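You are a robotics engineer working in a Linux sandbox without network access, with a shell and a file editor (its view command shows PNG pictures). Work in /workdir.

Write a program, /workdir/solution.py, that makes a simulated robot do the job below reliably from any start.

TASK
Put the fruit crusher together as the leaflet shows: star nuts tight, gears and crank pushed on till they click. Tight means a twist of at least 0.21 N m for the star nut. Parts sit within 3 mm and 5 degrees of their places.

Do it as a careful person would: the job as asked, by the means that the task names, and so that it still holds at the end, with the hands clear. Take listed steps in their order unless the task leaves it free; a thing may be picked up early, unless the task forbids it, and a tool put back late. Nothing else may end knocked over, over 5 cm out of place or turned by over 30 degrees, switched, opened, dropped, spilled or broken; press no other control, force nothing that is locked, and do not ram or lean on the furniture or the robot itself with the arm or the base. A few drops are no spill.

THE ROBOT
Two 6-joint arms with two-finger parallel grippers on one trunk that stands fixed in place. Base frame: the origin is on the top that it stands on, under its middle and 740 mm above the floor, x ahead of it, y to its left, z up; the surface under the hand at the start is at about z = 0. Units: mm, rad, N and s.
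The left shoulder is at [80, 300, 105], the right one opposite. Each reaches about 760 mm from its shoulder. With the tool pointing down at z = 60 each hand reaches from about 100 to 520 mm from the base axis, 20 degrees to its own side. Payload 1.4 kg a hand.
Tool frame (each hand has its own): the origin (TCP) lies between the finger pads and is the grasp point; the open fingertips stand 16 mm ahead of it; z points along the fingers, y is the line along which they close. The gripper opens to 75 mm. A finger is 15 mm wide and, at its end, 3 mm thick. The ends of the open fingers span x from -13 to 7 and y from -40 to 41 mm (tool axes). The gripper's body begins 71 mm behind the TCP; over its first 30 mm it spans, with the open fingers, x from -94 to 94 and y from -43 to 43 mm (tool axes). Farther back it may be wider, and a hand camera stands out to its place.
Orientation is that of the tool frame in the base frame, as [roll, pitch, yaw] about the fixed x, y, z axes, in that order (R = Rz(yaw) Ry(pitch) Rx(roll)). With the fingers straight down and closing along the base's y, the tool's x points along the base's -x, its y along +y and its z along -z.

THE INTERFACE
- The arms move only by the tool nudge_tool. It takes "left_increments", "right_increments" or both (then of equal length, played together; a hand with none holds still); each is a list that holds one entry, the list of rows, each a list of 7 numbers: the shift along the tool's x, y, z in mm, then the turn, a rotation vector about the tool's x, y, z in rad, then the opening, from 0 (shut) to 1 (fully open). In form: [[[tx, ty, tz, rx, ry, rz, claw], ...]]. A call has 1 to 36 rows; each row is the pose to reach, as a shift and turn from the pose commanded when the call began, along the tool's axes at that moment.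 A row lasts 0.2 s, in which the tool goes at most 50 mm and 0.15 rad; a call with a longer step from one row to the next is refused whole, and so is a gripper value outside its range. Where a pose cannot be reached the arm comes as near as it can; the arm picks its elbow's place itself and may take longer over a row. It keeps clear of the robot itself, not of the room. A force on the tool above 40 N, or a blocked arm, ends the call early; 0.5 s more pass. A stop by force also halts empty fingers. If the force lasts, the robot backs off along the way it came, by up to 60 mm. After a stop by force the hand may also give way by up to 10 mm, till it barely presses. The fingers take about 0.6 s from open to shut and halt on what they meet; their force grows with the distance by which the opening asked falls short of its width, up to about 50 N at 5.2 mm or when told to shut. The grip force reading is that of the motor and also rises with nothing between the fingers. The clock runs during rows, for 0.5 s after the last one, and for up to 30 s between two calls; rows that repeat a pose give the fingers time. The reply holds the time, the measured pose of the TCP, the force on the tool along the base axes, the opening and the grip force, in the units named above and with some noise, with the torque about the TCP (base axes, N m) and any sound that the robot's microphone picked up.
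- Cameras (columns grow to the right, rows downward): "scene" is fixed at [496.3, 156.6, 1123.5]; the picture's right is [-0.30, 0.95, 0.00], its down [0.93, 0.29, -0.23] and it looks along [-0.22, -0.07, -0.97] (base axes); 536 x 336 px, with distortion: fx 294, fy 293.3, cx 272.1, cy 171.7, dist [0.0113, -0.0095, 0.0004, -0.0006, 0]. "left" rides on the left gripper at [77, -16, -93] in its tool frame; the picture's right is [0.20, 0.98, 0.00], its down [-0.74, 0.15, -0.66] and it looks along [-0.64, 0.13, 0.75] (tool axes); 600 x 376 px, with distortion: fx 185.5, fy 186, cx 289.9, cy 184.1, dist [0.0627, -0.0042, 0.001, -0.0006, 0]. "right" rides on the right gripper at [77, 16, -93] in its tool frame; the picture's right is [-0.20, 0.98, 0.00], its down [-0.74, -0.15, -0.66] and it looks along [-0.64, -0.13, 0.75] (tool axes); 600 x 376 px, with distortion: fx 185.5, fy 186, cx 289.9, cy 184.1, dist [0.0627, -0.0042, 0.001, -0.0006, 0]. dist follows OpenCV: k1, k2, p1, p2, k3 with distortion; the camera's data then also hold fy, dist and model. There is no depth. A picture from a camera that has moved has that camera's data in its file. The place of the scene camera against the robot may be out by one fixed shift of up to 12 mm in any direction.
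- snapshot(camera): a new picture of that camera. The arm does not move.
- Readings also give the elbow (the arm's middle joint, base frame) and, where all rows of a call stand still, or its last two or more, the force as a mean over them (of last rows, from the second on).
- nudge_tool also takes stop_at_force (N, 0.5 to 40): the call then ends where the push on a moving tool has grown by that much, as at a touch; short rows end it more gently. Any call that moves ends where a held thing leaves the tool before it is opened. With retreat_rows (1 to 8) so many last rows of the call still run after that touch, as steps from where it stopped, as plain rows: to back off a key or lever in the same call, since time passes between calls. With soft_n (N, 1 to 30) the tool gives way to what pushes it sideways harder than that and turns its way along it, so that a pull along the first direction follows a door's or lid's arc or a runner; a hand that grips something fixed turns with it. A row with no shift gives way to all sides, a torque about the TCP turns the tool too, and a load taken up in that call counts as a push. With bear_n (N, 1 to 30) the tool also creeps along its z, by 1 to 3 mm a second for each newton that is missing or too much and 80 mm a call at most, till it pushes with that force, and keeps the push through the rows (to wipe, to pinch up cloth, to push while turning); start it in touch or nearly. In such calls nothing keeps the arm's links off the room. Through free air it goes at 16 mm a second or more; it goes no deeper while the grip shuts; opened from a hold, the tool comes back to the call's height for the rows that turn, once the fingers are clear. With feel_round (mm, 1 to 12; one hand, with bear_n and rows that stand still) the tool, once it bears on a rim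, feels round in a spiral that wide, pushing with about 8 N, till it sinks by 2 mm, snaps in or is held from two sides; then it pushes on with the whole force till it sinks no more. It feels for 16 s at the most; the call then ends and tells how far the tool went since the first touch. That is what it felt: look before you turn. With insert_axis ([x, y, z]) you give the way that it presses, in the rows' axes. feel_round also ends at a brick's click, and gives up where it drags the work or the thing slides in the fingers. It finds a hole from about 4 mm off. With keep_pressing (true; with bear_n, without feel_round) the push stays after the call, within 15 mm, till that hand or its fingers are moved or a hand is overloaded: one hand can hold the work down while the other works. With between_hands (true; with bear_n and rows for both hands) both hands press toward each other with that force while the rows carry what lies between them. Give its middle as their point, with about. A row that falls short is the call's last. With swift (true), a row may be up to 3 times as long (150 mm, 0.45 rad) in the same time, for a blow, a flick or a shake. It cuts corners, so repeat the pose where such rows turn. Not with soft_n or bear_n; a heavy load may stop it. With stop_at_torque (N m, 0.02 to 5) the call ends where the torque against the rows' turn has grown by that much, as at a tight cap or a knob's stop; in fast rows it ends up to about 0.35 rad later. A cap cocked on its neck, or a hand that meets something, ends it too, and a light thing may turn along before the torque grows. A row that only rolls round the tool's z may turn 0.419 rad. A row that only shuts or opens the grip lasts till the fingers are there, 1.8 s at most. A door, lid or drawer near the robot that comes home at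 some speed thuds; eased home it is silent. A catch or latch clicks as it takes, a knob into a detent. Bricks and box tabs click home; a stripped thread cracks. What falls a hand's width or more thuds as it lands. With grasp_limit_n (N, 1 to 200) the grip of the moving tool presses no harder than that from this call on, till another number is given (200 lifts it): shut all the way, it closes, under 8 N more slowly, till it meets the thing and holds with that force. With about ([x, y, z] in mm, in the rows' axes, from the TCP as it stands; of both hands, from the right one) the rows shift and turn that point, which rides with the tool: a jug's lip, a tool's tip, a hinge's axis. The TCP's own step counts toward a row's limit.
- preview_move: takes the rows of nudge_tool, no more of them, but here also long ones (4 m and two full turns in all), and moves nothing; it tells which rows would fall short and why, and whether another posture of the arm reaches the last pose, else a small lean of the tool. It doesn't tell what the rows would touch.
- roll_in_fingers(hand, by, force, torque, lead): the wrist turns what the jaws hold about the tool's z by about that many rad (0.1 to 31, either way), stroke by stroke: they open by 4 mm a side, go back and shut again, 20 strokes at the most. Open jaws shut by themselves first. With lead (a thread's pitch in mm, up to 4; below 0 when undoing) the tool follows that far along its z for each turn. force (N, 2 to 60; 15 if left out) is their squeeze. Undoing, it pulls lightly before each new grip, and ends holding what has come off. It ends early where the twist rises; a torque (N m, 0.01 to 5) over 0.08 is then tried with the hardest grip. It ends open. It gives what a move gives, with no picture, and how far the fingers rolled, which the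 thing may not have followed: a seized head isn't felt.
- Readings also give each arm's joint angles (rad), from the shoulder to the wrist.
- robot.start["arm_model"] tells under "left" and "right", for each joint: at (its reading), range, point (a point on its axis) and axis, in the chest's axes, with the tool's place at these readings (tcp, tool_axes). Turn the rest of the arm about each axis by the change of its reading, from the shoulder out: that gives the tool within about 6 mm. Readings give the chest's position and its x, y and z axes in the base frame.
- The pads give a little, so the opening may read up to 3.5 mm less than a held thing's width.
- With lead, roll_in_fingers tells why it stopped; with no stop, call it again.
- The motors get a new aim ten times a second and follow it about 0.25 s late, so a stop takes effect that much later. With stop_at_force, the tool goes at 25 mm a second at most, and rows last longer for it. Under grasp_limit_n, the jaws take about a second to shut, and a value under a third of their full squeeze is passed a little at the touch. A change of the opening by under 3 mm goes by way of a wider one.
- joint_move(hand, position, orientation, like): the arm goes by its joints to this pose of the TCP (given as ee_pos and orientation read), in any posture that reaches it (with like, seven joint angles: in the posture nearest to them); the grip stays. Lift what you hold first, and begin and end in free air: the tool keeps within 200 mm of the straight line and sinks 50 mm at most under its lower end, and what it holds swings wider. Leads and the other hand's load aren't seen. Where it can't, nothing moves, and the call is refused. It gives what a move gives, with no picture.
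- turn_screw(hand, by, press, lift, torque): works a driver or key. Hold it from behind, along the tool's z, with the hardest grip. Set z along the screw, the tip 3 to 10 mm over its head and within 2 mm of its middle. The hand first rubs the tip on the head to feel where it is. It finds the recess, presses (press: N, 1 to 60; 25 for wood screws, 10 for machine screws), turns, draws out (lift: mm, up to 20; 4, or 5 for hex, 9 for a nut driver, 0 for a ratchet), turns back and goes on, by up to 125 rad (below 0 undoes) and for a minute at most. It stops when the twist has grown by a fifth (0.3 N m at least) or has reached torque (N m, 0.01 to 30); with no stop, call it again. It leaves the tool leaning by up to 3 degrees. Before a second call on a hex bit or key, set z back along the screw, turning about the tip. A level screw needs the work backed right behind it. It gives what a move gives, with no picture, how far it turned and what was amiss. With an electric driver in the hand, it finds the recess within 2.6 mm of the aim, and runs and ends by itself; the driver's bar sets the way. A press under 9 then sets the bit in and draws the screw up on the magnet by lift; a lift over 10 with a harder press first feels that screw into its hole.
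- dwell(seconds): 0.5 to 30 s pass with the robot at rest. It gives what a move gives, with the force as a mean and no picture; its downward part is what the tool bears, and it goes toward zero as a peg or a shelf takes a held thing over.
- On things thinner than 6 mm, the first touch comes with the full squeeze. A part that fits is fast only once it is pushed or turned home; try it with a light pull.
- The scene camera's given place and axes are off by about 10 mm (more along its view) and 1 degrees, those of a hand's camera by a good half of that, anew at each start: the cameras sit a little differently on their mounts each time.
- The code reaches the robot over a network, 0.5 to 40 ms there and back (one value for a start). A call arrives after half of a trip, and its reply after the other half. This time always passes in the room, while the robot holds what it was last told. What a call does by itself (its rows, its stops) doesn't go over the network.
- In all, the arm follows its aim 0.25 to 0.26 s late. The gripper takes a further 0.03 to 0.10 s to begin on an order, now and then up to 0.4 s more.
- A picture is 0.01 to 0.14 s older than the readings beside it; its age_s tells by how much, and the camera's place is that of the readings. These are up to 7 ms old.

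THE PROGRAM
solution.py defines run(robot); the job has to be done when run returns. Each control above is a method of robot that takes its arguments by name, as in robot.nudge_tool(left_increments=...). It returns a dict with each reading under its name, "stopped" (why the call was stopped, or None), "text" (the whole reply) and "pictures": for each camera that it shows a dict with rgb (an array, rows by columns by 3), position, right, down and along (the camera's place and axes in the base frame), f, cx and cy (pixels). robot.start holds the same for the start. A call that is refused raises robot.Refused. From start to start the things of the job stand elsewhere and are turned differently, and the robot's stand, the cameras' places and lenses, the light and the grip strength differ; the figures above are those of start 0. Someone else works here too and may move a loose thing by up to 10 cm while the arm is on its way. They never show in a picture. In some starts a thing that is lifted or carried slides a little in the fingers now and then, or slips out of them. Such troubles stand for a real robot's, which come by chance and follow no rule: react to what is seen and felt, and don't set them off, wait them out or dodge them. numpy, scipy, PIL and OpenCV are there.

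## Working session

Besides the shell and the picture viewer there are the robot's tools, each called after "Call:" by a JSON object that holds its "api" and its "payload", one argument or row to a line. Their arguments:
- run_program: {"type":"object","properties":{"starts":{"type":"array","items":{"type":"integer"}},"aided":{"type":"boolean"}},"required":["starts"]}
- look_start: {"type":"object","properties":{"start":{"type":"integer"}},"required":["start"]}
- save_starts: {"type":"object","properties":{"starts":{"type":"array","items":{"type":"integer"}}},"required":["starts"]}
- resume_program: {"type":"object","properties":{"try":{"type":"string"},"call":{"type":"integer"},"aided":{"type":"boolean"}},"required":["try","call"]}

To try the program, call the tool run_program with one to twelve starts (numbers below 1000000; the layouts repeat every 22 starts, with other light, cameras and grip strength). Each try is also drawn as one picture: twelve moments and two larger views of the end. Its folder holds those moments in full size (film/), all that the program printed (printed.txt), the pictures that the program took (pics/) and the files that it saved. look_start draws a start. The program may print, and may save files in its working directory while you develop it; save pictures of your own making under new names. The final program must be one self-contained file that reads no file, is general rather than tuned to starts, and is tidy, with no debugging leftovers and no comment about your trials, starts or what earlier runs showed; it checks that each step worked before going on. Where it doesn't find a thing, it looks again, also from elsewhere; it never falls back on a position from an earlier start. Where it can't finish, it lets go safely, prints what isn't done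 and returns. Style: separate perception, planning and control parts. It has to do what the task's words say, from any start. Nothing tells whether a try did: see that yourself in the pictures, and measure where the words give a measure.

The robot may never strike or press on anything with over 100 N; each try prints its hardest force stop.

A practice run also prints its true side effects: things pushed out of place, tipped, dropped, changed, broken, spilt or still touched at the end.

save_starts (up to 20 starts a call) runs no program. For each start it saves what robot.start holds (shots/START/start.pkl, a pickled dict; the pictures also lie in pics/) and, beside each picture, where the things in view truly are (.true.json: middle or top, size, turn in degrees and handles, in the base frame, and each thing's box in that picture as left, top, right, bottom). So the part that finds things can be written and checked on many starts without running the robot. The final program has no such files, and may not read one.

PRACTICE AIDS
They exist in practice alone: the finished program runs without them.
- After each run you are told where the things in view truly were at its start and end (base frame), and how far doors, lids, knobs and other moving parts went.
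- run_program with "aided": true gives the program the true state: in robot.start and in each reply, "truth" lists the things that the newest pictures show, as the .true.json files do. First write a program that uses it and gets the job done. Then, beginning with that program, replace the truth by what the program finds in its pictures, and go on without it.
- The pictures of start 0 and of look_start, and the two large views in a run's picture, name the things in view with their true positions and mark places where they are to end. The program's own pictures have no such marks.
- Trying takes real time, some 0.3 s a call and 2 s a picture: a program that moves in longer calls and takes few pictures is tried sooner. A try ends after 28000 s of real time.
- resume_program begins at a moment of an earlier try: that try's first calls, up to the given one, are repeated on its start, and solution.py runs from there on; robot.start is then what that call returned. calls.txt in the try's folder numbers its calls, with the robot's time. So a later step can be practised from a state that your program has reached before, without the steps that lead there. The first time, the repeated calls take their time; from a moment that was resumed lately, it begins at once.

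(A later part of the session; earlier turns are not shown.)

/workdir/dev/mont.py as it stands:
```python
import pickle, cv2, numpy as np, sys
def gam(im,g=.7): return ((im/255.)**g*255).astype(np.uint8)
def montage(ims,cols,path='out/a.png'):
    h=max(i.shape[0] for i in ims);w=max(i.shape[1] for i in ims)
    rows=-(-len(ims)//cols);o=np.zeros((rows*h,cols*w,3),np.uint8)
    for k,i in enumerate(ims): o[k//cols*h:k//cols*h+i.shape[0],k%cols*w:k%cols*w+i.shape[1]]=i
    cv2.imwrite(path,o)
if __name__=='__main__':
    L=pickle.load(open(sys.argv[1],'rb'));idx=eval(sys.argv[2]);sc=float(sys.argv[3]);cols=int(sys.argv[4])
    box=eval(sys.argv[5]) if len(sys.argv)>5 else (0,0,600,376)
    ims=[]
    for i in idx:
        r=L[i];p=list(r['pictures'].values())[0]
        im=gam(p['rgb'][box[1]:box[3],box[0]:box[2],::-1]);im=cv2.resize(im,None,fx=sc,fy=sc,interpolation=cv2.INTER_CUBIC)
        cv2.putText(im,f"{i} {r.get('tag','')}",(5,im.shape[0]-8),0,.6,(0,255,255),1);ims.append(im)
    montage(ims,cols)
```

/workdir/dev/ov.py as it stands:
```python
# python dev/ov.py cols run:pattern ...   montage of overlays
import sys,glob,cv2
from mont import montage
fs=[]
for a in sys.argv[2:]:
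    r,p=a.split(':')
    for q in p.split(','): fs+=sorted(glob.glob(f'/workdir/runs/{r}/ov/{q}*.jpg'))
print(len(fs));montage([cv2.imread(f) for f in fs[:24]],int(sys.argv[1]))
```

```bash
cd /workdir/runs; grep -av "frame e" 013_start13/log.txt | cut -c1-200 | awk '/STATE 3/{f=1} f' | head -50; echo; grep -av "frame e" 013_start5/log.txt | cut -c1-200 | awk '/STATE 2/{f=1} f' | head -30
```

```text
 311.2 STATE 3 call 188
 311.2 == bearing left lies [437.  37.  29.] grip [-0.5  0.  -0.9] [-8.4  0.  24.4] rest [440.  374.   36.4] [ 0.   0.5 -0.9] 13.0
 321.4    p52 bearing e0.93 t0.22 sh0.92 len271 d [ 0.5  0.2 -0.3] [-0.  -0.  -0.6]  
 322.5    settle 1.4 in 1
 323.8    p53 bearing e0.87 t0.10 sh0.90 len346 d [ 0.1  0.3 -0.1] [0.1 0.  0.1]  
 326.2    settle 1.0 in 1
 328.8    p54 bearing e0.78 t0.08 sh0.60 len349 d [-0.  -0.1 -0.5] [ 0.4 -0.   0.2]  
 328.8  took gap 25.1 inhand [ 0.1 -0.  -1.   0.  -0.4  0.2] (array([146., -73.,  44.]), -105.0, 0)
 328.8 == bearing left held [435.3  37.6  55.1] grip [-0.5  0.  -0.9] [-8.4  0.  25.4] rest [440.  373.9  37.4] [ 0.   0.5 -0.9] 10.0
 342.1    p55 bearing e0.85 t0.14 sh0.61 len351 d [-0.1  0.1  0.2] [ 0.2  0.2 -0. ]  
 349.1    p56 bearing e0.91 t0.13 sh0.90 len279 d [-0.4  1.2 -0.2] [ 0.  0. -0.]  
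 349.1 == bearing left lies [439.5 366.6  29. ] grip [ 0.  -0.3 -1. ] [ 0.   5.8 21.9] final [262.1  54.  103. ] [ 0.3 -0.  -1. ] 5.0
 353.7    p57 bearing e0.74 t0.72 sh0.88 len393 d [ 0.9 -0.9 -0.5] [-0.2  0.2 -0.1]  
 353.7    settle 1.8 in 0
 355.1    p58 bearing e0.71 t0.80 sh0.88 len463 d [ 0.8 -0.2 -0.3] [0.1 0.1 0. ]  
 357.4    settle 0.9 in 1
 360.1    p59 bearing e0.67 t0.72 sh0.61 len376 d [-1.2 -0.5  2.5] [-1.8 26.4 -1.5] WIDE from 0.61 
 360.1  took gap 16.5 inhand [-0.8  9.2  4.9 26.7  1.5 -1.1] (array([149., 253.,  46.]), 90.0, 0)
 360.1 == bearing left held [437.7 365.2  60.4] grip [ 0.  -0.7 -0.7] [ 0.3  4.6 16.8] final [263.2  54.3  97.8] [ 0.7  0.  -0.7] 5.1
 366.0    p60 bearing e0.62 t0.72 sh0.62 len378 d [ 0.9  0.2 -0.3] [0.4 0.4 0.1]  
 367.5    p61 bearing e0.57 t0.69 sh0.59 len324 d [-0.2  0.  -0.1] [ 0.2  0.  -0.1]  
 367.5  look [ 0.2 -2.  40.8] [-0.3  0.1 -0.1] F [ 0.3 -0.3  2.2] gap 16.5 (array([-21., -58., 125.]), 91.0, 27)
 369.4    settle 0.8 in 1
 369.4  align [ 0.6 -0.5 39.7] [ 0.1 -0.1  0.1] F [ 2.  -3.  -0.6] gap 16.5 (array([-21., -58., 125.]), 91.0, 27)
 371.6  push 27.299999999999997 1 2 [-1.   1.5 34. ] [-0.  -0.5 -0. ] F [ 0.9 -2.8  5. ] gap 16.5 (array([-21., -58., 125.]), 91.0, 27)
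 388.5    #224 nudge_tool: None the left tool went since the first touch: [-1.7, 3.2, -1.5]
 388.5  feel [-0.4  4.1 32.3] [-6.  -2.7 -1.5] F [-5.9  0.6  8.5] gap 16.5 (array([-21., -58., 125.]), 91.0, 27)
 390.9    p62 bearing e0.59 t0.74 sh0.51 len287 d [ 0.1  0.  -0. ] [-0.   0.   0.1]  
 390.9  look [-2.2  2.6 34.1] [0.7 1.4 0.9] F [-0.6  1.8 -0.6] gap 16.5 (array([-23., -53., 119.]), 92.0, 26)
 392.2    p63 bearing e0.59 t0.70 sh0.59 len324 d [-0.1  0.1  0. ] [ 0.2  0.1 -0.2]  
 392.2  look [-0.5 -0.4 39.7] [ 0.1  0.2 -0. ] F [ 0.2 -0.1 -4. ] gap 16.5 (array([-21., -56., 124.]), 91.0, 27)
 392.2    settle 0.7 in 0
 392.2  align [-0.5 -0.4 39.7] [ 0.1  0.2 -0. ] F [ 0.2 -0.1 -4. ] gap 16.5 (array([-21., -56., 124.]), 91.0, 27)
 394.5  push 27.299999999999997 1 2 [-2.3  1.8 33.5] [-0.5 -0.3 -0.4] F [-0.1 -1.8  5.5] gap 16.5 (array([-21., -56., 124.]), 91.0, 27)
 411.6    #231 nudge_tool: None the left tool went since the first touch: [-1.4, 3.0, -2.2]
 411.6  feel [-2.8  3.8 31. ] [-5.6 -6.2  1.7] F [-0.6  2.   7.9] gap 16.5 (array([-21., -56., 124.]), 91.0, 27)
 411.6  enter [-2.8  3.8 31. ] [-5.6 -6.2  1.7] F [-0.6  2.   7.9] gap 16.5 (array([-21., -56., 124.]), 91.0, 27)
 413.7  push -2.0 5 [-3.5  3.2 26.7] [ 0.5 -3.9 -1.8] F [-13.8   5.5  24.9] gap 16.5 (array([-21., -56., 124.]), 91.0, 27)
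 415.0  bring_home [-3.2  3.  31.5] [ 0.2 -4.7 -2.2] F [-1.5  5.2  8.5] gap 16.5 (array([-21., -56., 124.]), 91.0, 27)
 417.8    p64 bearing e0.62 t0.07 sh0.22 len44 d [-0.   0.9 -0.4] [-0.5  0.1 -0.6]  
 417.8  release [-0.1  0.7 -0.3] [-0.4  0.1 -0.5] F [ 2.6 -0.3 -3.8] gap 25.7 (array([-27., -50., 114.]), 100.0, 56)
 417.8 STATE 4 call 236
 417.8 == white roller left lies [214. 309.  32.] grip [ 0. -1.  0.] [0. 6. 5.] final [310.8 115.2  99.9] [ 0.2 -0.  -1. ] 4.0
 425.6    p65 roller e0.52 t0.32 sh0.89 len635 d [-0.   3.2  0.2] [-0.3 -0.  -0.1]  
 427.9    settle 1.9 in 1
 429.3    p66 roller e0.46 t0.19 sh0.88 len709 d [-0.2  0.6 -0.2] [ 0.1 -0.   0.1]  UNSEEN
 429.3 !! SETBACK the white roller is not where it was advance:2215 > take:2374 > take:2035 > reach:2026 > watch:2007 Missing the white roller is not where it was
 431.4 aided find {'name': 'long-shafted roller', 'centre': [215.0, 309.0, 32.0], 'size': [40.0, 40.0, 174.0], 'yaw': 0.0, 'tilt': 90, 'foot_top_z': [11.0, 53.0]}
 431.4 == white roller left lies [215. 309.  32.] grip [ 0. -1.  0.] [0. 6. 5.] final [310.8 115.1  99.9] [ 0.2 -0.  -1. ] 4.0
 432.9    p68 roller e0.52 t0.33 sh0.89 len645 d [-1.  -0.5  0. ] [ 0.1 -0.  -0.1]  

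 675.0 STATE 2 call 271
 675.0 == bearing right lies [ 410. -163.   29.] grip [ 0.   0.4 -0.9] [ 0.  -6.8 21.7] final [305.2 -46.1 102.8] [ 0.4 -0.  -0.9] 5.5
 682.4    p72 bearing e0.60 t0.58 sh0.88 len386 d [-0.6 -1.8 -0.6] [-0.2 -0.1 -3.4]  
 684.4    settle 1.9 in 1
 685.7    p73 bearing e0.53 t0.52 sh0.88 len436 d [ 0.1  0.3 -0.1] [-0.1 -0.  -0.6]  
 689.0    settle 1.1 in 1
 691.7    p74 bearing e0.61 t0.75 sh0.56 len327 d [-0.3 -1.7  2.4] [-17.5   1.3  -1.4] WIDE from 0.50 
 691.7  took gap 16.4 inhand [ -0.7  -7.1   4.3 -17.2   1.5  -1.6] (array([ 117., -175.,   46.]), -179.0, 0)
 691.7 == bearing right held [ 408.6 -166.9   59.9] grip [ 0.   0.6 -0.8] [ 0.3 -4.9 16.8] rest [ 396.  -142.8   30.8] [ 0.5  0.3 -0.8] 11.0
 696.6    p75 bearing e0.61 t0.55 sh0.59 len340 d [ 0.6  0.1 -0.3] [-0.6  0.2 -0.9]  
 704.1    p76 bearing e0.62 t0.43 sh0.90 len416 d [-2.6 -2.4  1.7] [ 0.   0.2 -2.8]  
 704.1 == bearing right lies [ 400.1 -138.9   29.7] grip [ 0.  -0.4 -0.9] [ 0.   6.8 21.7] final [305.3 -45.9 102.8] [ 0.4  0.  -0.9] 5.3
 707.9    p77 bearing e0.49 t0.64 sh0.89 len387 d [ 5.6  2.2 -0.6] [-0.8  0.6  1.8] WIDE from 0.46 
 710.0    settle 1.2 in 1
 711.3    p78 bearing e0.47 t0.53 sh1.00 len506 d [-1.5 -0.3  0.4] [-0.2  1.  -0.3]  
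 713.6    settle 0.8 in 0
 716.3    p79 bearing e0.55 t0.64 sh0.53 len299 d [2.2 1.3 1.6] [-7.6 16.  -1.2] WIDE from 0.43 
 716.3  took gap 16.4 inhand [ 0.4  3.1  2.1 17.8 -1.  -1.2] (array([ 117., -145.,   48.]), 118.0, 0)
 716.3 == bearing right held [ 406.3 -136.6   62.4] grip [-0.  -0.6 -0.8] [-0.2  9.5 17.5] rest [ 392.  -145.    32.2] [ 0.5  0.3 -0.8] 10.5
 720.7    p80 bearing e0.55 t0.64 sh0.53 len294 d [ 0.5  0.4 -0.1] [-0.1 -0.   0.3]  
 728.1    p81 bearing e0.58 t0.41 sh0.93 len403 d [-0.2  0.   1.3] [ 0.2 -0.4 -3. ]  
 728.1 == bearing right lies [ 404.  -137.9   29.6] grip [ 0.  -0.4 -0.9] [ 0.   6.8 21.7] final [305.2 -45.9 102.8] [ 0.4  0.  -0.9] 5.3
 731.7    p82 bearing e0.48 t0.50 sh1.00 len436 d [1.1 0.6 0.6] [-0.2 -0.7  0. ]  
 733.7    settle 1.7 in 1
 735.0    p83 bearing e0.53 t0.63 sh0.90 len451 d [0.  0.1 0.1] [-0.2  0.  -0.3]  
 740.4    settle 0.9 in 3
 743.0    p84 bearing e0.61 t0.48 sh0.46 len242 d [ 8.7  4.4 -3. ] [-1.   5.6  3.7] WIDE from 0.45 
 743.0  took gap 16.4 inhand [ 0.4 -9.5 -2.7  5.3 -1.3  3. ] (array([ 117., -146.,   47.]), 119.0, 1)
 743.0 == bearing right held [ 412.9 -133.4   56.7] grip [-0.  -0.5 -0.9] [ 1.  18.5 22.8] final [293.6 -44.9 103.8] [ 0.5 -0.  -0.9] 5.3
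 748.0    p85 bearing e0.55 t0.32 sh0.45 len235 d [ 0.7 -0.3 -0. ] [-0.7 -0.6 -0.2]  
```

```bash
cd /workdir/dev; export OMP_NUM_THREADS=1; python ov.py 5 013_start12:017_b,018_b,019_b 013_start7:018_b,024_b,030_b,042_b,043_b 013_start13:050_r,051_r
```

```text
8
```

View /workdir/out/a.png

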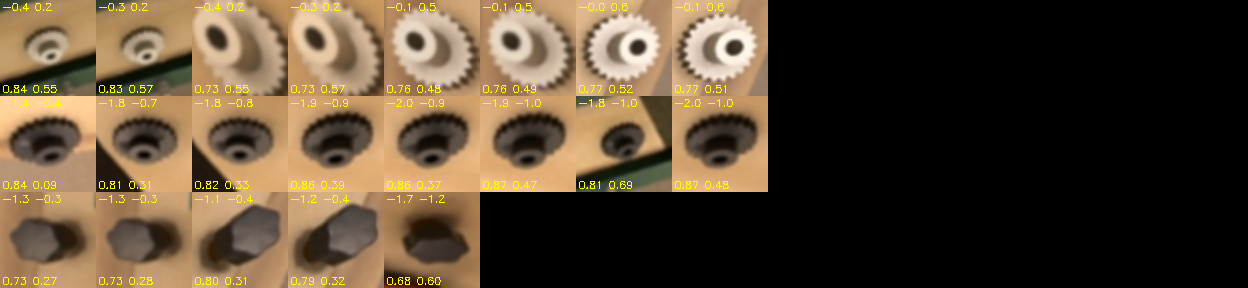

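```bash
cd /workdir/dev; cat mont.py; ls -lt ../out | head -5; ls ../runs/013_start13/ov | sed -n '100,110p'
```

```text
import pickle, cv2, numpy as np, sys
def gam(im,g=.7): return ((im/255.)**g*255).astype(np.uint8)
def montage(ims,cols,path='out/a.png'):
    h=max(i.shape[0] for i in ims);w=max(i.shape[1] for i in ims)
    rows=-(-len(ims)//cols);o=np.zeros((rows*h,cols*w,3),np.uint8)
    for k,i in enumerate(ims): o[k//cols*h:k//cols*h+i.shape[0],k%cols*w:k%cols*w+i.shape[1]]=i
    cv2.imwrite(path,o)
if __name__=='__main__':
    L=pickle.load(open(sys.argv[1],'rb'));idx=eval(sys.argv[2]);sc=float(sys.argv[3]);cols=int(sys.argv[4])
    box=eval(sys.argv[5]) if len(sys.argv)>5 else (0,0,600,376)
    ims=[]
    for i in idx:
        r=L[i];p=list(r['pictures'].values())[0]
        im=gam(p['rgb'][box[1]:box[3],box[0]:box[2],::-1]);im=cv2.resize(im,None,fx=sc,fy=sc,interpolation=cv2.INTER_CUBIC)
        cv2.putText(im,f"{i} {r.get('tag','')}",(5,im.shape[0]-8),0,.6,(0,255,255),1);ims.append(im)
    montage(ims,cols)
total 171168
-rw-r--r-- 1 agent agent    283139 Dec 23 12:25 a.png
-rw-r--r-- 1 agent agent 140755581 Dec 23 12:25 pics1.pkl
-rw-r--r-- 1 agent agent   2475454 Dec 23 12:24 d_010_start10.png
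-rw-r--r-- 1 agent agent   2419714 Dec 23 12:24 d_010_start5.png
061_bearing.jpg
061_frame.jpg
062_bearing.jpg
062_frame.jpg
063_bearing.jpg
063_frame.jpg
064_bearing.jpg
064_frame.jpg
065_frame.jpg
065_roller.jpg
066_frame.jpg
```

```bash
cd /workdir/dev; export OMP_NUM_THREADS=1; sed -i "s#path='out/a.png'#path='/workdir/out/a.png'#" mont.py; python ov.py 5 013_start12:017_b,018_b,019_b 013_start7:018_b,024_b,030_b,042_b,043_b 013_start13:065_r,066_r 013_start5:073_b,074_b,077_b,079_b,084_b
```

```text
15
```

View /workdir/out/a.png

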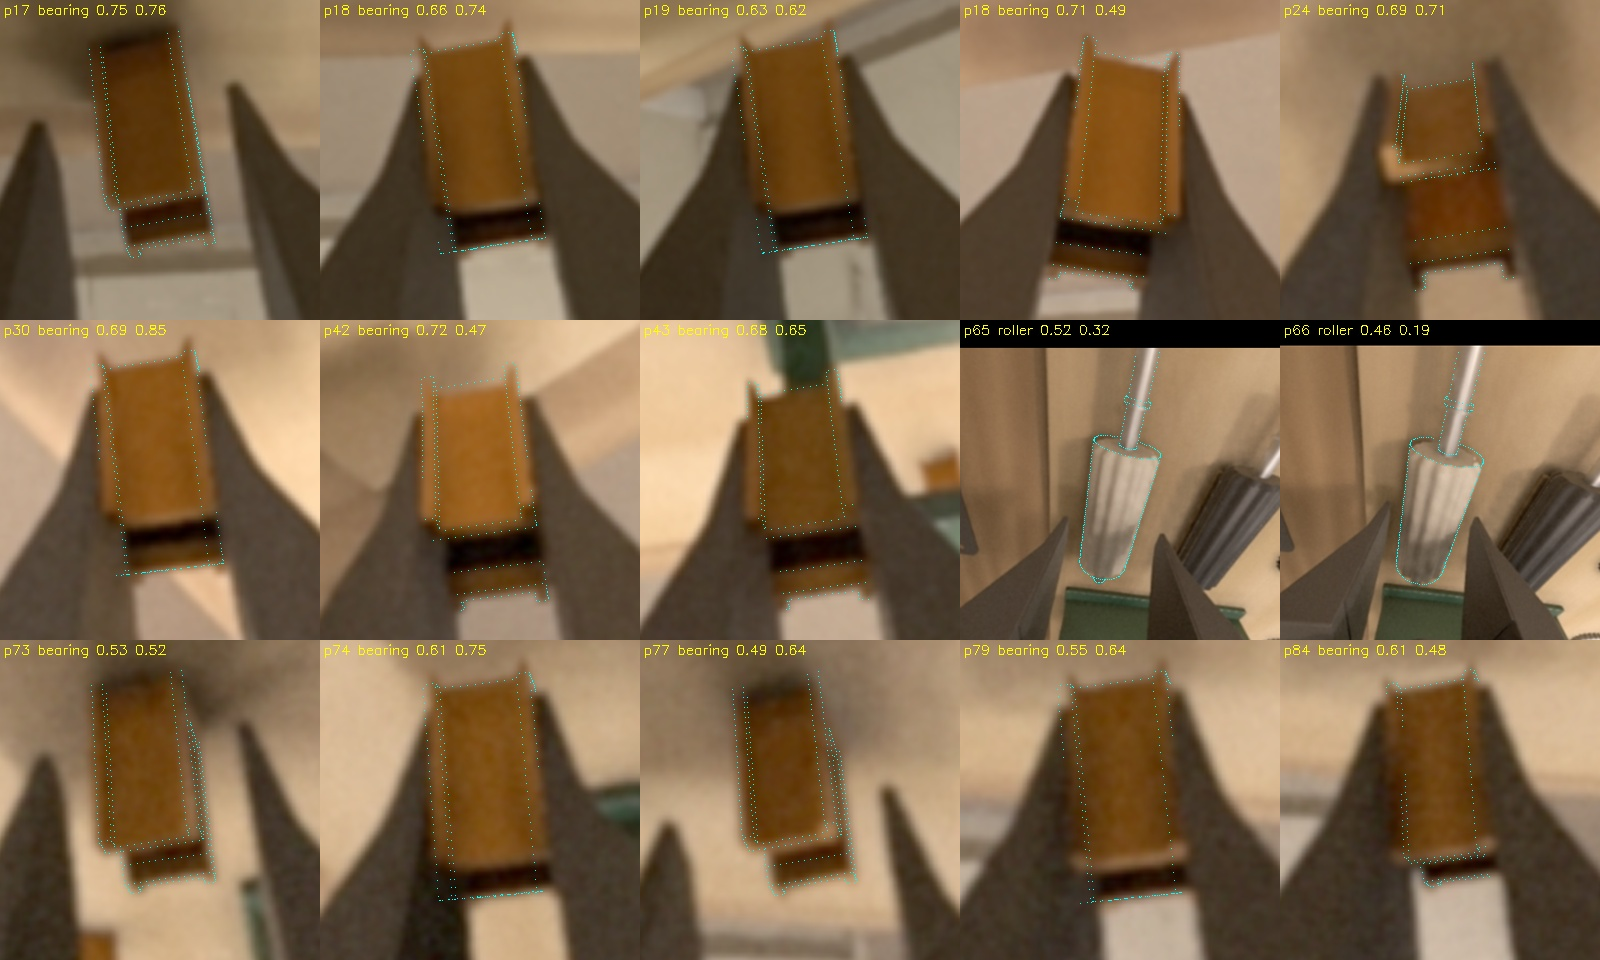

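```bash
cd /workdir/runs; grep -av "frame e" 013_start10/log.txt | cut -c1-190 | awk '/STATE 4/{f=1} f' | head -88
```

```text
1208.5 STATE 4 call 574
1208.5 == white roller left lies [214. 159.  32.] grip [ 0.  -1.  -0.3] [0.  6.7 8.9] final [311.7 -31.1 100.7] [ 0.  -0.3 -1. ] 4.2
1221.1    p157 roller e0.60 t0.38 sh0.86 len648 d [-3.7 -1.   0.5] [ 0.3 -0.1 -0.3]  
1223.3    settle 2.1 in 1
1224.6    p158 roller e0.60 t0.25 sh0.88 len743 d [-0.2  0.2  0.4] [ 0.3 -0.  -0.1]  
1227.8    settle 1.0 in 1
1230.9    p159 roller e0.67 t0.28 sh0.81 len777 d [ 0.3  0.2 -0.3] [ 0.9  0.  -0.4]  
1230.9  took gap 39.2 inhand [-0.1  0.7  0.4 -0.8 -0.3 -0.1] (array([-82., 198.,  51.]), -1.0, 90)
1230.9 == white roller left held [210.5 158.3  62.8] grip [ 0.  -1.  -0.3] [0.2 5.8 8.7] final [311.7 -31.4  99.9] [-0.  -0.3 -1. ] 4.1
1237.6    p160 roller e0.70 t0.26 sh0.80 len779 d [-0.   0.1  0.1] [0.2 0.2 0.1]  
1240.3    p161 roller e0.69 t0.24 sh0.80 len778 d [-0.1 -0.1  0.2] [0.1 0.3 0. ]  
1240.3  look [-1.7 -1.2 45.8] [0.2 0.6 0.6] F [ 5.5 -6.4  0.4] gap 39.2 (array([ 20.,  20., 129.]), -14.0, 91)
1244.6    settle 1.9 in 3
1244.6  align [ 1.2  0.3 50.9] [-0.1 -0.2  0. ] F [ 0.2  0.1 -1.5] gap 39.2 (array([ 20.,  20., 129.]), -14.0, 91)
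1247.3  push 32.0 1 2 [ 1.7 -1.  33.6] [-0.3 -0.2  0.2] F [ 4.1 -4.3  0.8] gap 39.2 (array([ 20.,  20., 129.]), -14.0, 91)
1247.3  enter [ 1.7 -1.  33.6] [-0.3 -0.2  0.2] F [ 4.1 -4.3  0.8] gap 39.2 (array([ 20.,  20., 129.]), -14.0, 91)
1249.6  push -1.9999999999999716 5 [ 1.1 -1.6  1. ] [-0.1 -0.1  0. ] F [ 4.7 -5.1  1.4] gap 39.2 (array([ 20.,  20., 129.]), -14.0, 91)
1250.6  bring_home [ 1.7 -1.3  3.4] [-0.1 -0.1  0.1] F [-4.   4.2 -5.1] gap 39.2 (array([ 20.,  20., 129.]), -14.0, 91)
1253.4    p162 roller e0.69 t0.35 sh0.55 len382 d [-0.3  1.4  1.2] [1.7 0.3 0.3]  
1253.4  release [-0.1  1.3  0.5] [1.6 0.  0.3] F [-1.  -0.8 -2. ] gap 48.2 (array([22., 20., 83.]), -1.0, 90)
1253.4 STATE 5 call 599
1253.4 == black roller left lies [299. 150.  32.] grip [ 0.  -1.  -0.3] [ 0.  10.1  7.8] final [263.  -32.1 111.8] [ 0.5 -0.3 -0.8] 8.2
1261.2    p163 roller e0.66 t0.57 sh0.90 len628 d [-6.9  0.1 -0.9] [0.  0.  0.2]  
1261.2 !! SETBACK the black roller lies 6 mm and 0 degrees from where it did advance:2215 > take:2374 > take:2035 > reach:2021 > check_steady:2013 Setback the black roller lies 6 mm and 0 de
1262.2 == black roller left lies [293.  150.3  31.7] grip [ 0.  -1.  -0.3] [ 0.  10.1  7.8] final [263.2 -32.1 111.8] [ 0.5 -0.3 -0.8] 8.2
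1266.2    p164 roller e0.70 t0.57 sh0.91 len628 d [ 0.1 -0.9 -0.9] [ 0.2 -0.  -0. ]  
1267.2    settle 1.9 in 1
1268.6    p165 roller e0.68 t0.44 sh0.91 len727 d [ 0.2 -0.1 -0.7] [ 0.4 -0.1  0.1]  
1275.0    settle 1.5 in 4
1278.2    p166 roller e0.68 t0.55 sh0.84 len742 d [ 0.1 -3.2 -0.4] [ 0.8 -0.7  0.4]  
1278.2  took gap 39.0 inhand [-0.1 -1.1 -1.5 -1.2  0.3 -0.1] (array([  3., 187.,  50.]), -7.0, 91)
1278.2 == black roller left held [293.2 145.4  61.7] grip [ 0.  -1.  -0.3] [ 0.  11.   9.5] final [262.7 -30.4 108.5] [ 0.5 -0.3 -0.8] 6.6
1283.0    p167 roller e0.71 t0.54 sh0.84 len744 d [-0.   0.1  0.2] [0.2 0.1 0.2]  
1284.7    p168 roller e0.68 t0.48 sh0.85 len748 d [ 0.2 -0.1  0.1] [-0.2  0.2  0.1]  
1284.7  look [ 1.4 -1.  49.3] [-0.6 -0.   0.4] F [ 3.3 -8.   2. ] gap 39.0 (array([-21.,  12., 132.]), -3.0, 91)
1288.6    settle 1.5 in 3
1288.6  align [ 1.  -0.2 49.1] [-0.3 -0.   0.1] F [ 1.6 -0.9 -2. ] gap 39.0 (array([-21.,  12., 132.]), -3.0, 91)
1291.2  push 32.0 1 2 [ 7.6 -0.5 44.1] [-0.5 -2.   0.1] F [-1.8  2.   0.7] gap 39.0 (array([-21.,  12., 132.]), -3.0, 91)
1297.0    #624 nudge_tool: stopped in row 3 (left hand): it sank and bears again, or is held from two sides; the commanded pose is now the measured one the left tool went since the first tou
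1297.0  feel [16.9 -3.3 27.5] [-0.1 -5.4 -1.1] F [0.1 0.3 0. ] gap 39.0 (array([-21.,  12., 132.]), -3.0, 91)
1297.0  enter [16.9 -3.3 27.5] [-0.1 -5.4 -1.1] F [0.1 0.3 0. ] gap 39.0 (array([-21.,  12., 132.]), -3.0, 91)
1298.9  push 2.9999985448619952 5 [15.7 -4.5 26.4] [-0.8 -5.5 -0.9] F [0.5 1.9 5.2] gap 39.0 (array([-21.,  12., 132.]), -3.0, 91)
1299.8  bring_home [17.9 -3.5 28.3] [-0.5 -6.2 -0.8] F [ 0.3  1.3 -1.2] gap 39.0 (array([-21.,  12., 132.]), -3.0, 91)
1302.7    p169 roller e0.41 t0.04 sh0.45 len284 d [15.6 -3.5  3.5] [  0.4  -1.3 -14.4] WIDE from 0.19 UNSEEN
1302.7 !! SETBACK the black roller is not where it was advance:2217 > run:2164 > g:2359 > release:2158 > let_go:2061 > watch:2007 Missing the black roller is not where it was
1304.6 aided find {'name': 'short-shafted roller', 'centre': [295.0, -29.0, 122.0], 'size': [40.0, 40.0, 155.0], 'yaw': -2.0, 'tilt': 90, 'foot_top_z': [94.0, 151.0]}
1304.6 == black roller right lies [295. -29. 122.] grip [ 0. -1.  0.] [0. 9. 1.] final [263.8 -38.9 110.8] [ 0.5 -0.  -0.9] 7.7
1320.2    p171 roller e0.60 t0.49 sh0.92 len525 d [-6.5 -1.2 -2.9] [ 0.3 -0.4  0.4] WIDE from 0.49 
1320.2 !! SETBACK the black roller lies 7 mm and 0 degrees from where it did advance:2215 > take:2374 > take:2035 > reach:2021 > check_steady:2013 Setback the black roller lies 7 mm and 0 de
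1322.1 == black roller right lies [288.4 -30.3 119.3] grip [ 0. -1.  0.] [0. 9. 1.] final [263.8 -38.8 110.8] [ 0.5 -0.  -0.9] 7.7
1327.1    p172 roller e0.59 t0.51 sh0.92 len520 d [ 0.2  0.3 -0.3] [-0.1  0.7  0.1]  
1330.2    settle 3.0 in 2
1331.5    p173 roller e0.59 t0.48 sh0.92 len569 d [0.3 0.2 0.8] [-0.4 -3.1 -0.1]  
1337.6    settle 1.4 in 4
1340.2    p174 roller e0.61 t0.34 sh0.87 len572 d [0.  2.9 0.7] [-1.   0.6 -1. ]  
1340.2  took gap 39.1 inhand [-0.1  1.5  2.8  0.9 -0.6 -0.1] (array([ -5.,  10., 139.]), -3.0, 90)
1340.2 == black roller right held [289.4 -26.9 148.4] grip [ 0. -1.  0.] [ 0.   7.5 -2. ] final [264.5 -41.7 109.5] [ 0.5  0.  -0.9] 7.7
1343.8    p175 roller e0.57 t0.31 sh0.87 len573 d [ 0.2  0.1 -0.2] [-0.5  0.6 -0.4]  
1346.3    p176 roller e0.51 t0.30 sh0.87 len573 d [ 0.2 -0.1 -0.2] [-0.4  0.4 -0.2]  
1346.3  look [ 4.5  1.2 54.1] [ 1.6 -1.1 -1. ] F [1.  2.9 2.5] gap 39.1 (array([-21.,   9., 139.]), 2.0, 86)
1350.5    settle 1.7 in 3
1350.5  align [ 1.4  0.7 47.4] [ 0.3  0.1 -0.4] F [1.7 7.  1. ] gap 39.1 (array([-21.,   9., 139.]), 2.0, 86)
1352.8  push 32.0 1 2 [ 2.   1.1 32.1] [ 0.6 -0.  -0.4] F [ 1.1  2.6 -0.7] gap 39.1 (array([-21.,   9., 139.]), 2.0, 86)
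1352.8  enter [ 2.   1.1 32.1] [ 0.6 -0.  -0.4] F [ 1.1  2.6 -0.7] gap 39.1 (array([-21.,   9., 139.]), 2.0, 86)
1354.7  push 6.9999962373852895 5 [ 6.4  2.4 11.1] [ 1.1 -1.5 -0.9] F [-0.7  0.1  0.3] gap 39.1 (array([-21.,   9., 139.]), 2.0, 86)
1355.5  bring_home [ 7.6  1.8 10.9] [ 1.4 -1.2 -1.4] F [-2.6 -4.1 -3.5] gap 39.1 (array([-21.,   9., 139.]), 2.0, 86)
1358.5    p177 roller e0.67 t0.21 sh0.47 len270 d [ 3.9 -0.7  2.1] [-0.7  0.1 -0.2]  
1358.5  release [ 3.7 -0.7  2.1] [-0.7  0.  -0.1] F [ 1.5 -1.2 -2.3] gap 48.1 (array([-20.,   9.,  83.]), -1.0, 90)
1358.5 STATE 6 call 663
1358.5 == hopper right lies [ 280. -340.   46.] grip [-0.3 -0.3 -0.9] [ 5.2 64.9 61.6] final [ 284.7 -104.6  178. ] [ 0.3  0.3 -0.9] 3.8
1364.8    p178 hopper e0.64 t0.72 sh0.68 len2060 d [0.3 0.2 0.5] [0.2 0.3 1.1]  
1366.0    settle 1.4 in 1
1367.3    p179 hopper e0.62 t0.72 sh0.67 len2224 d [ 0.2 -0.4  0. ] [-0.2 -0.1 -0. ]  
1368.8    settle 0.5 in 0
1371.4    p180 hopper e0.64 t0.51 sh0.67 len2471 d [-0.3 -0.3  0.4] [-0.1 -0.3  0.2]  
1371.4  took gap 2.6 inhand [0.7 0.4 0.3 0.1 0.1 0.3] (array([ -15., -302.,   64.]), 89.0, 0)
1371.4 == hopper right held [ 281.7 -339.7   77.1] grip [-0.3 -0.3 -0.9] [ 4.7 64.6 61.2] final [ 285.3 -104.4  177.5] [ 0.3  0.3 -0.9] 4.1
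1378.4    p181 hopper e0.66 t0.26 sh0.68 len2497 d [-0.3 -0.1  0.2] [-0.2 -0.1  0.3]  
1381.4    p182 hopper e0.66 t0.35 sh0.68 len2494 d [-0.1 -0.   0.1] [-0.1  0.  -0.1]  
1381.4  look [ 0.9 -2.3 15.1] [-0.6  0.3 -0.3] F [3.5 1.1 0.3] gap 2.6 (array([ -1.,  -2., 154.]), 88.0, 0)
1385.8    settle 0.7 in 3
1385.8  align [ 0.2  0.6 15.8] [ 0.1 -0.2  0. ] F [3.5 1.  0. ] gap 2.6 (array([ -1.,  -2., 154.]), 88.0, 0)
1387.8  push 3.700000000000003 1 2 [-1.4  1.2 11.2] [ 0.8 -0.  -0.1] F [1.8 0.8 5.1] gap 2.6 (array([ -1.,  -2., 154.]), 88.0, 0)
1404.7    #681 nudge_tool: None the right tool went since the first touch: [-0.1, 0.0, -6.1]
1404.7  feel [ 4.9  6.  10. ] [ 5.8 -3.4 -2.8] F [-3.3 -3.3  2.1] gap 2.6 (array([ -1.,  -2., 154.]), 88.0, 0)
1407.3    p183 hopper e0.67 t0.44 sh0.63 len2458 d [-2.6 -0.1  0.6] [0.2 3.3 1. ]  
1407.3  look [-0.6  4.2 15.1] [-0.5  2.5  2.2] F [-1.5 -0.4 -2.3] gap 2.6 (array([ -2.,   5., 154.]), 91.0, 2)
1410.0    p184 hopper e0.65 t0.41 sh0.63 len2457 d [ 0.2  0.  -0.3] [0.  0.1 0. ]  
```

```bash
cd /workdir/runs; for s in 8 7; do grep -av "frame e" 013_start$s/log.txt | cut -c1-170 | awk '/STATE 4/{f=1} f' | grep -av "settle\| enter\|bring_home" | head -48; done;  grep -av "frame e" 013_start5/log.txt | cut -c1-170 | sed -n '3,22p'
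```

```text
 321.6 STATE 4 call 175
 321.6 == white roller left lies [214. 209.  32.] grip [ 0.  -1.  -0.3] [0.  6.7 8.9] final [312.   19.  100.7] [ 0.  -0.3 -1. ] 4.2
 326.6    p47 roller e0.58 t0.42 sh1.00 len640 d [-0.2 -4.1 -0.1] [ 0.3 -0.   0.2]  
 331.2    p48 roller e0.60 t0.22 sh0.97 len741 d [0.3 0.1 0.9] [ 0.1 -0.1  0.1]  
 339.6    p49 roller e0.75 t0.25 sh0.85 len712 d [0.3 0.8 1.3] [ 0.3 -0.2 -0.1]  
 339.6  took gap 39.4 inhand [-0.2  0.7  1.3 -0.4 -0.  -0.2] (array([-78., 201.,  48.]), 3.0, 90)
 339.6 == white roller left held [209.9 210.5  60.2] grip [ 0.  -1.  -0.3] [0.2 5.9 7.7] final [311.9  17.9  99.9] [-0.  -0.3 -1. ] 4.1
 345.9    p50 roller e0.68 t0.23 sh0.85 len713 d [-0.1  0.2  0.3] [ 0.4 -0.4  0.1]  
 348.4    p51 roller e0.69 t0.25 sh0.83 len694 d [-0.  -0.1 -0. ] [-0.   0.1  0. ]  
 348.4  look [-2.6  0.9 40.2] [ 0.8  0.4 -0.5] F [ 5.2 -5.3  0.2] gap 39.4 (array([ 20.,  23., 123.]), -19.0, 91)
 350.7  align [-0.3 -0.4 41.2] [ 0.  -0.2 -0.2] F [ 3.8 -4.2 -0.8] gap 39.4 (array([ 20.,  23., 123.]), -19.0, 91)
 352.4  push 32.0 1 2 [-1.3 -1.1 28.3] [-0.   0.3 -0.3] F [ 2.5 -4.7  0.7] gap 39.4 (array([ 20.,  23., 123.]), -19.0, 91)
 354.6  push -2.000000000000014 5 [-0.5 -1.3  0.6] [-0.3 -0.1 -0.2] F [ 4.6 -6.5  6.9] gap 39.4 (array([ 20.,  23., 123.]), -19.0, 91)
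 358.1    p52 roller e0.64 t0.44 sh0.64 len438 d [-0.4  1.1 -0.7] [0.2 0.2 0.2]  
 358.1  release [-0.3  1.1 -0.7] [0.3 0.  0.3] F [-1.1 -0.4 -2.1] gap 48.4 (array([21., 20., 83.]), 0.0, 90)
 358.1 STATE 5 call 199
 358.1 == black roller left lies [299. 200.  32.] grip [ 0.  -1.  -0.3] [ 0.  10.1  7.8] final [263.   18.  111.7] [ 0.5 -0.3 -0.8] 8.1
 365.1    p53 roller e0.61 t0.56 sh0.99 len571 d [-0.4  1.3 -0.6] [ 0.  -0.   0.6]  
 368.5    p54 roller e0.61 t0.49 sh0.99 len627 d [ 0.2 -0.1 -0.7] [ 0.2 -0.  -0.1]  
 375.3    p55 roller e0.62 t0.51 sh0.93 len637 d [ 0.4 -2.8 -0.5] [ 1.5 -0.5  0.2]  
 375.3  took gap 39.4 inhand [-0.3  0.  -2.7 -1.3  0.2 -0.3] (array([  7., 191.,  48.]), 12.0, 90)
 375.3 == black roller left held [296.6 200.7  58.8] grip [ 0.  -1.  -0.3] [ 0.2  9.8 10.7] final [262.9  20.8 111.4] [ 0.5 -0.3 -0.8] 6.7
 381.5    p56 roller e0.59 t0.55 sh0.93 len637 d [-0.2  0.2  0.4] [0.2 0.4 0.3]  
 383.9    p57 roller e0.61 t0.54 sh0.93 len637 d [-0.1  0.2  0.2] [0.1 0.2 0.2]  
 383.9  look [-3.3  1.8 41.3] [ 0.6  0.4 -0.5] F [-0.6  0.5 -0.4] gap 39.4 (array([-26.,  15., 124.]), -3.0, 91)
 388.1  align [-0.3  0.2 39.9] [ 0.2  0.1 -0.1] F [-0.3 -0.3 -0.3] gap 39.4 (array([-26.,  15., 124.]), -3.0, 91)
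 389.6  push 32.0 1 2 [-2.2 -1.9 26.9] [-0.5  0.7 -0.6] F [-1.4 -2.5  1.4] gap 39.4 (array([-26.,  15., 124.]), -3.0, 91)
 391.4  push 6.999999344636791 5 [ 0.7 -2.5  8.5] [-1.5 -0.2  0.3] F [ 0.1 -2.   1.8] gap 39.4 (array([-26.,  15., 124.]), -3.0, 91)
 395.0    p58 roller e0.78 t0.41 sh0.59 len321 d [ 1.1 -0.2 -0.2] [1.8 0.4 0.8]  
 395.0  release [ 1.1 -0.1 -0.4] [1.7 0.  0.8] F [ 1.9  0.  -2.9] gap 48.4 (array([-21.,  10.,  83.]), 0.0, 90)
 395.0 STATE 6 call 222
 395.0 == hopper right lies [ 265. -321.   46.] grip [-0.3 -0.3 -0.9] [ 5.2 64.9 61.6] final [284.9 -54.7 178. ] [ 0.3  0.3 -0.9] 3.8
 405.3    p59 hopper e0.58 t0.57 sh0.69 len2071 d [-0.6 -0.4  0.7] [ 0.3 -0.2 -0.1]  
 409.2    p60 hopper e0.58 t0.49 sh0.67 len2247 d [0.3 0.  0.1] [ 0.3 -0.2  0.3]  
 415.4    p61 hopper e0.58 t0.35 sh0.70 len2377 d [ 0.1  0.5 -0.2] [ 0.3 -0.3  0.3]  
 415.4  took gap 2.7 inhand [ 0.6 -0.7 -0.3 -0.4 -0.2  0.4] (array([ -24., -330.,   65.]), 76.0, 0)
 415.4 == hopper right held [ 265.1 -319.7   76.6] grip [-0.3 -0.3 -0.9] [ 5.2 65.1 62.3] final [284.9 -55.  178.7] [ 0.3  0.3 -0.9] 4.1
 422.8    p62 hopper e0.60 t0.25 sh0.70 len2348 d [-0.4 -0.8  1. ] [-0.6 -0.3 -0.3]  
 425.4    p63 hopper e0.61 t0.35 sh0.69 len2352 d [-0.3 -0.3  0.4] [-0.3  0.1 -0.1]  
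 425.4  look [-3.3 -1.2 15.6] [-0.6  0.4  0.1] F [ 2.2  2.8 -1.1] gap 2.7 (array([ -3.,   0., 153.]), 90.0, 1)
 427.7  align [ 0.2 -0.3 15.5] [-0.1 -0.1 -0.1] F [ 1.7  2.7 -1. ] gap 2.7 (array([ -3.,   0., 153.]), 90.0, 1)
 429.7  push 3.700000000000003 1 2 [-0.7 -1.8  2.4] [-0.2 -0.1  0. ] F [2.7 3.1 1. ] gap 2.7 (array([ -3.,   0., 153.]), 90.0, 1)
 430.6  push -1.9999999999999858 5 [ 0.9 -1.1  1.4] [-0.1 -0.3  0. ] F [1.3 2.3 6.2] gap 2.7 (array([ -3.,   0., 153.]), 90.0, 1)
 434.4    p64 hopper e0.58 t0.44 sh0.80 len2276 d [ 0.5 -0.9  2.1] [ 0.  -0.3  0.2]  
 434.4  release [ 0.7 -0.7  1.8] [ 0.  -0.3  0.2] F [ 0.   1.2 -3.2] gap 11.7 (array([  1.,   0., 139.]), 90.0, 0)
 434.4 STATE 7 call 244
 645.5 STATE 4 call 320
 645.5 == white roller left lies [214. 209.  32.] grip [ 0.  -1.  -0.3] [0.  6.7 8.9] final [311.8  19.  100.7] [-0.  -0.3 -1. ] 4.2
 656.7    p88 roller e0.57 t0.34 sh0.88 len658 d [ 0.1 -0.5 -0.8] [ 0.1 -0.1  0.1]  
 660.7    p89 roller e0.52 t0.23 sh0.88 len752 d [ 0.  -0.5 -0.2] [ 0.2 -0.1  0. ]  
 667.5    p90 roller e0.65 t0.28 sh0.81 len782 d [ 0.4 -0.4 -0.7] [ 0.4 -1.1 -0.6]  
 667.5  took gap 39.2 inhand [-0.1 -1.  -1.  -0.2 -0.5 -0.2] (array([-75., 200.,  51.]), 3.0, 90)
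 667.5 == white roller left held [215.2 209.5  62.8] grip [ 0.  -1.  -0.3] [0.2 7.7 9.9] final [311.7  20.  101.7] [-0.  -0.3 -1. ] 4.1
 674.3    p91 roller e0.67 t0.24 sh0.81 len788 d [-0.   0.1  0.1] [ 0.4 -1.2  0. ]  
 677.0    p92 roller e0.66 t0.23 sh0.81 len788 d [-0.   0.1  0. ] [-0. -1.  0.]  
 677.0  look [ 0.7  1.  43. ] [0.6 0.3 0.4] F [ 5.5 -4.7  1.1] gap 39.2 (array([ 22.,  22., 126.]), -7.0, 90)
 679.8  align [ 0.4  0.6 43.6] [ 0.  -0.1  0. ] F [ 5.8 -4.2  0.6] gap 39.2 (array([ 22.,  22., 126.]), -7.0, 90)
 681.7  push 32.0 1 2 [ 0.5 -0.2 31. ] [-0.1  0.2 -0.1] F [ 2.5 -3.2 -0.1] gap 39.2 (array([ 22.,  22., 126.]), -7.0, 90)
 683.9  push -2.000000000000014 5 [ 0.7 -0.2  0.3] [-0.1  0.1  0.1] F [ 5.1 -6.4  4.2] gap 39.2 (array([ 22.,  22., 126.]), -7.0, 90)
 687.2    p93 roller e0.63 t0.42 sh0.49 len344 d [ 0.   0.8 -1.6] [1.  0.  0.5]  
 687.2  release [ 0.1  0.7 -1.5] [0.7 0.  0.4] F [-1.3 -1.  -1.8] gap 48.2 (array([21., 20., 83.]), 0.0, 90)
 687.2 STATE 5 call 343
 687.2 == black roller left lies [299. 200.  32.] grip [ 0.  -1.  -0.3] [ 0.  10.1  7.8] final [262.8  17.9 111.8] [ 0.5 -0.3 -0.8] 8.1
 695.5    p94 roller e0.66 t0.53 sh0.89 len635 d [ 0.1  1.1 -1.2] [ 0.4 -0.1  0.4]  
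 697.0    p95 roller e0.65 t0.45 sh0.91 len738 d [ 0.  -0.3 -0.6] [ 0.4 -0.1 -0.2]  
 703.7    p96 roller e0.61 t0.47 sh0.85 len766 d [ 0.1 -2.4 -0.8] [ 0.6  1.1 -0. ]  
 703.7  took gap 38.9 inhand [-0.  -1.  -2.7 -0.5 -0.  -0.1] (array([  9., 190.,  48.]), 2.0, 90)
 703.7 == black roller left held [300.  200.1  59.9] grip [ 0.  -1.  -0.3] [ 0.  11.  10.6] final [262.3  20.7 108.6] [ 0.5 -0.3 -0.8] 6.2
 710.2    p97 roller e0.57 t0.46 sh0.84 len747 d [ 2.3  0.5 -3.8] [1.2 3.5 1.2] WIDE from 0.43 
 712.8    p98 roller e0.54 t0.46 sh0.85 len749 d [0.  0.  0.1] [0.3 3.3 0.2]  
 712.8  look [-0.2  1.2 43.2] [ 0.8  0.1 -0. ] F [ 1.8 -4.2  0.1] gap 38.6 (array([-23.,  13., 125.]), -3.0, 91)
 716.7  align [ 0.2  0.8 41.8] [ 0.5 -0.1  0. ] F [ 0.3  3.3 -3.2] gap 38.6 (array([-23.,  13., 125.]), -3.0, 91)
 718.5  push 32.0 1 2 [-1.7 -0.7 29.8] [ 0.1  0.6 -0.1] F [ 1.6 -4.3  0.2] gap 38.6 (array([-23.,  13., 125.]), -3.0, 91)
 720.4  push 2.999999663891046 5 [ 1.8 -0.9  4.6] [-0.4 -0.1  0.9] F [-0.4 -0.5  0.1] gap 38.6 (array([-23.,  13., 125.]), -3.0, 91)
 723.9    p99 roller e0.59 t0.27 sh0.55 len353 d [ 1.1 -0.3 -1.3] [0.7 0.3 0.6]  
 723.9  release [ 1.2 -0.1 -1.3] [0.7 0.  0.6] F [ 1.4  0.9 -2.6] gap 47.6 (array([-23.,  10.,  83.]), 0.0, 90)
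 723.9 STATE 6 call 365
 723.9 == hopper right lies [ 292. -383.   46.] grip [ 0.  -0.3 -0.9] [ 3.  64.9 61.8] final [286.7 -54.9 178.1] [ 0.   0.3 -0.9] 3.7
 734.6    p100 hopper e0.65 t0.59 sh0.89 len2159 d [-0.8 -0.2  2. ] [-0.2 -0.2 -0.4]  
 737.0    p101 hopper e0.67 t0.51 sh0.82 len2021 d [ 0.3 -0.2  0.5] [ 0.1 -0.5  0.1]  
 743.8    p102 hopper e0.70 t0.53 sh0.72 len2272 d [ 0.9 -0.9 -0.3] [ 0.2 -0.6  0.2]  
 743.8  took gap 2.6 inhand [-1.7 -0.7 -0.1 -0.6  0.5  0.1] (array([  -1., -393.,   62.]), -155.0, 1)
 743.8 == hopper right held [ 289.9 -382.2   75. ] grip [ 0.  -0.3 -1. ] [ 4.2 65.  62.6] final [285.5 -55.1 178.9] [-0.   0.3 -1. ] 4.4
 750.2    p103 hopper e0.62 t0.52 sh0.72 len2275 d [ 0.5 -0.1 -0.1] [-0.2 -0.5  0.1]  
 753.1    p104 hopper e0.62 t0.63 sh0.72 len2271 d [-0.  -0.3  0.1] [-0.2  0.1 -0. ]  
 753.1  look [-1.1 -1.3 14.8] [-0.8  0.2  0. ] F [5.  3.2 0.4] gap 2.6 (array([ -2.,  -1., 152.]), -90.0, 2)
 756.0  align [-0.9 -0.9 14. ] [-0.3  0.4  0. ] F [-4.3 -1.3 -5.6] gap 2.6 (array([ -2.,  -1., 152.]), -90.0, 2)
 758.0  push 3.700000000000003 1 2 [ 2.1 -0.7  2.8] [-0.3 -0.2 -0.2] F [4.2 3.2 1.8] gap 2.6 (array([ -2.,  -1., 152.]), -90.0, 2)
 759.1  push -1.9999999999999858 5 [ 2.3 -0.9  0.5] [ 0.1 -0.6 -0.2] F [3.9 3.1 2.8] gap 2.6 (array([ -2.,  -1., 152.]), -90.0, 2)
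 762.7    p105 hopper e0.62 t0.61 sh0.84 len2032 d [-0.1 -1.3  1.6] [ 0.3 -0.3 -0.3]  
 762.7  release [ 0.2 -1.   1.3] [ 0.3 -0.3 -0.3] F [-4.3 -1.7 -3.6] gap 11.6 (array([  1.,  -1., 139.]), -90.0, 0)
 762.7 STATE 7 call 391
  30.4 == pulp dish right lies [ 250. -140.   30.] grip [-0.1 -0.5 -0.9] [63.9  3.6 38.8] final [235.9   6.3  81.1] [-0.1  0.5 -0.9] 7.0
  39.2    p9 dish e0.62 t0.62 sh0.83 len1129 d [ 0.9  0.9 -0.7] [ 0.9 -0.3 -0.3]  
  40.4    settle 2.2 in 1
  41.7    p10 dish e0.60 t0.59 sh0.81 len1260 d [-0.3 -0.4  0.2] [-0.1 -0.1 -0.4]  
  45.5    settle 0.9 in 1
  47.9    p11 dish e0.61 t0.22 sh0.88 len1548 d [ 1.  -0.4 -0.9] [ 0.1  0.3 -0.8]  
  47.9  took gap 2.4 inhand [-0.6  0.9 -1.5  0.1 -0.3 -0.8] (array([ -38., -150.,   50.]), 90.0, 1)
  47.9 == pulp dish right held [ 252.4 -140.    61.5] grip [-0.1 -0.5 -0.9] [64.6  3.7 40. ] final [235.4   6.3  82.4] [-0.1  0.5 -0.9] 6.3
  54.0    p12 dish e0.57 t0.19 sh0.88 len1550 d [ 0.3  0.3 -0.2] [0.  0.  0.1]  
  56.6    p13 dish e0.60 t0.30 sh0.88 len1555 d [-0.  -0.4  0.2] [-0.2  0.2  0. ]  
  56.6  look [  0.7   0.6 102.4] [-0.1 -0.2  0.1] F [3.5 3.6 1.8] gap 2.4 (array([  4.,   0., 127.]), 91.0, 11)
  56.6    settle 0.8 in 0
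  56.6  align [  0.7   0.6 102.4] [-0.1 -0.2  0.1] F [3.5 3.6 1.8] gap 2.4 (array([  4.,   0., 127.]), 91.0, 11)
  60.4    p14 dish e0.79 t0.91 sh0.06 len71 d [0. 0. 0.] [-0.  0.  0.]  
  60.4  look [ 0.   0.7 20. ] [ 0.2 -0.1 -0.2] F [-1.2 -0.8  2.1] gap 2.4 (array([ 3., -1., 45.]), 90.0, 11)
  60.4  enter [ 0.   0.7 20. ] [ 0.2 -0.1 -0.2] F [-1.2 -0.8  2.1] gap 2.4 (array([ 3., -1., 45.]), 90.0, 11)
  61.9  push 9.830157713345777 5 [ 0.6  1.6 12. ] [0.1 0.  0.1] F [-0.6  0.7  2. ] gap 2.4 (array([ 3., -1., 45.]), 90.0, 11)
  62.7  bring_home [-1.   3.2 12.4] [0.3 0.  0.3] F [ 3.9  3.  -0.4] gap 2.4 (array([ 3., -1., 45.]), 90.0, 11)
  65.4    p15 dish e0.60 t0.87 sh0.07 len81 d [-0.5  0.7  0.1] [ 1.3 -0.2  0.5]  
  65.4  release [-0.4  1.   0.2] [  1.3 -11.1   0.3] F [-1.3  0.9 -2.6] gap 11.2 (array([-1.,  1., 26.]), 91.0, 0)
```

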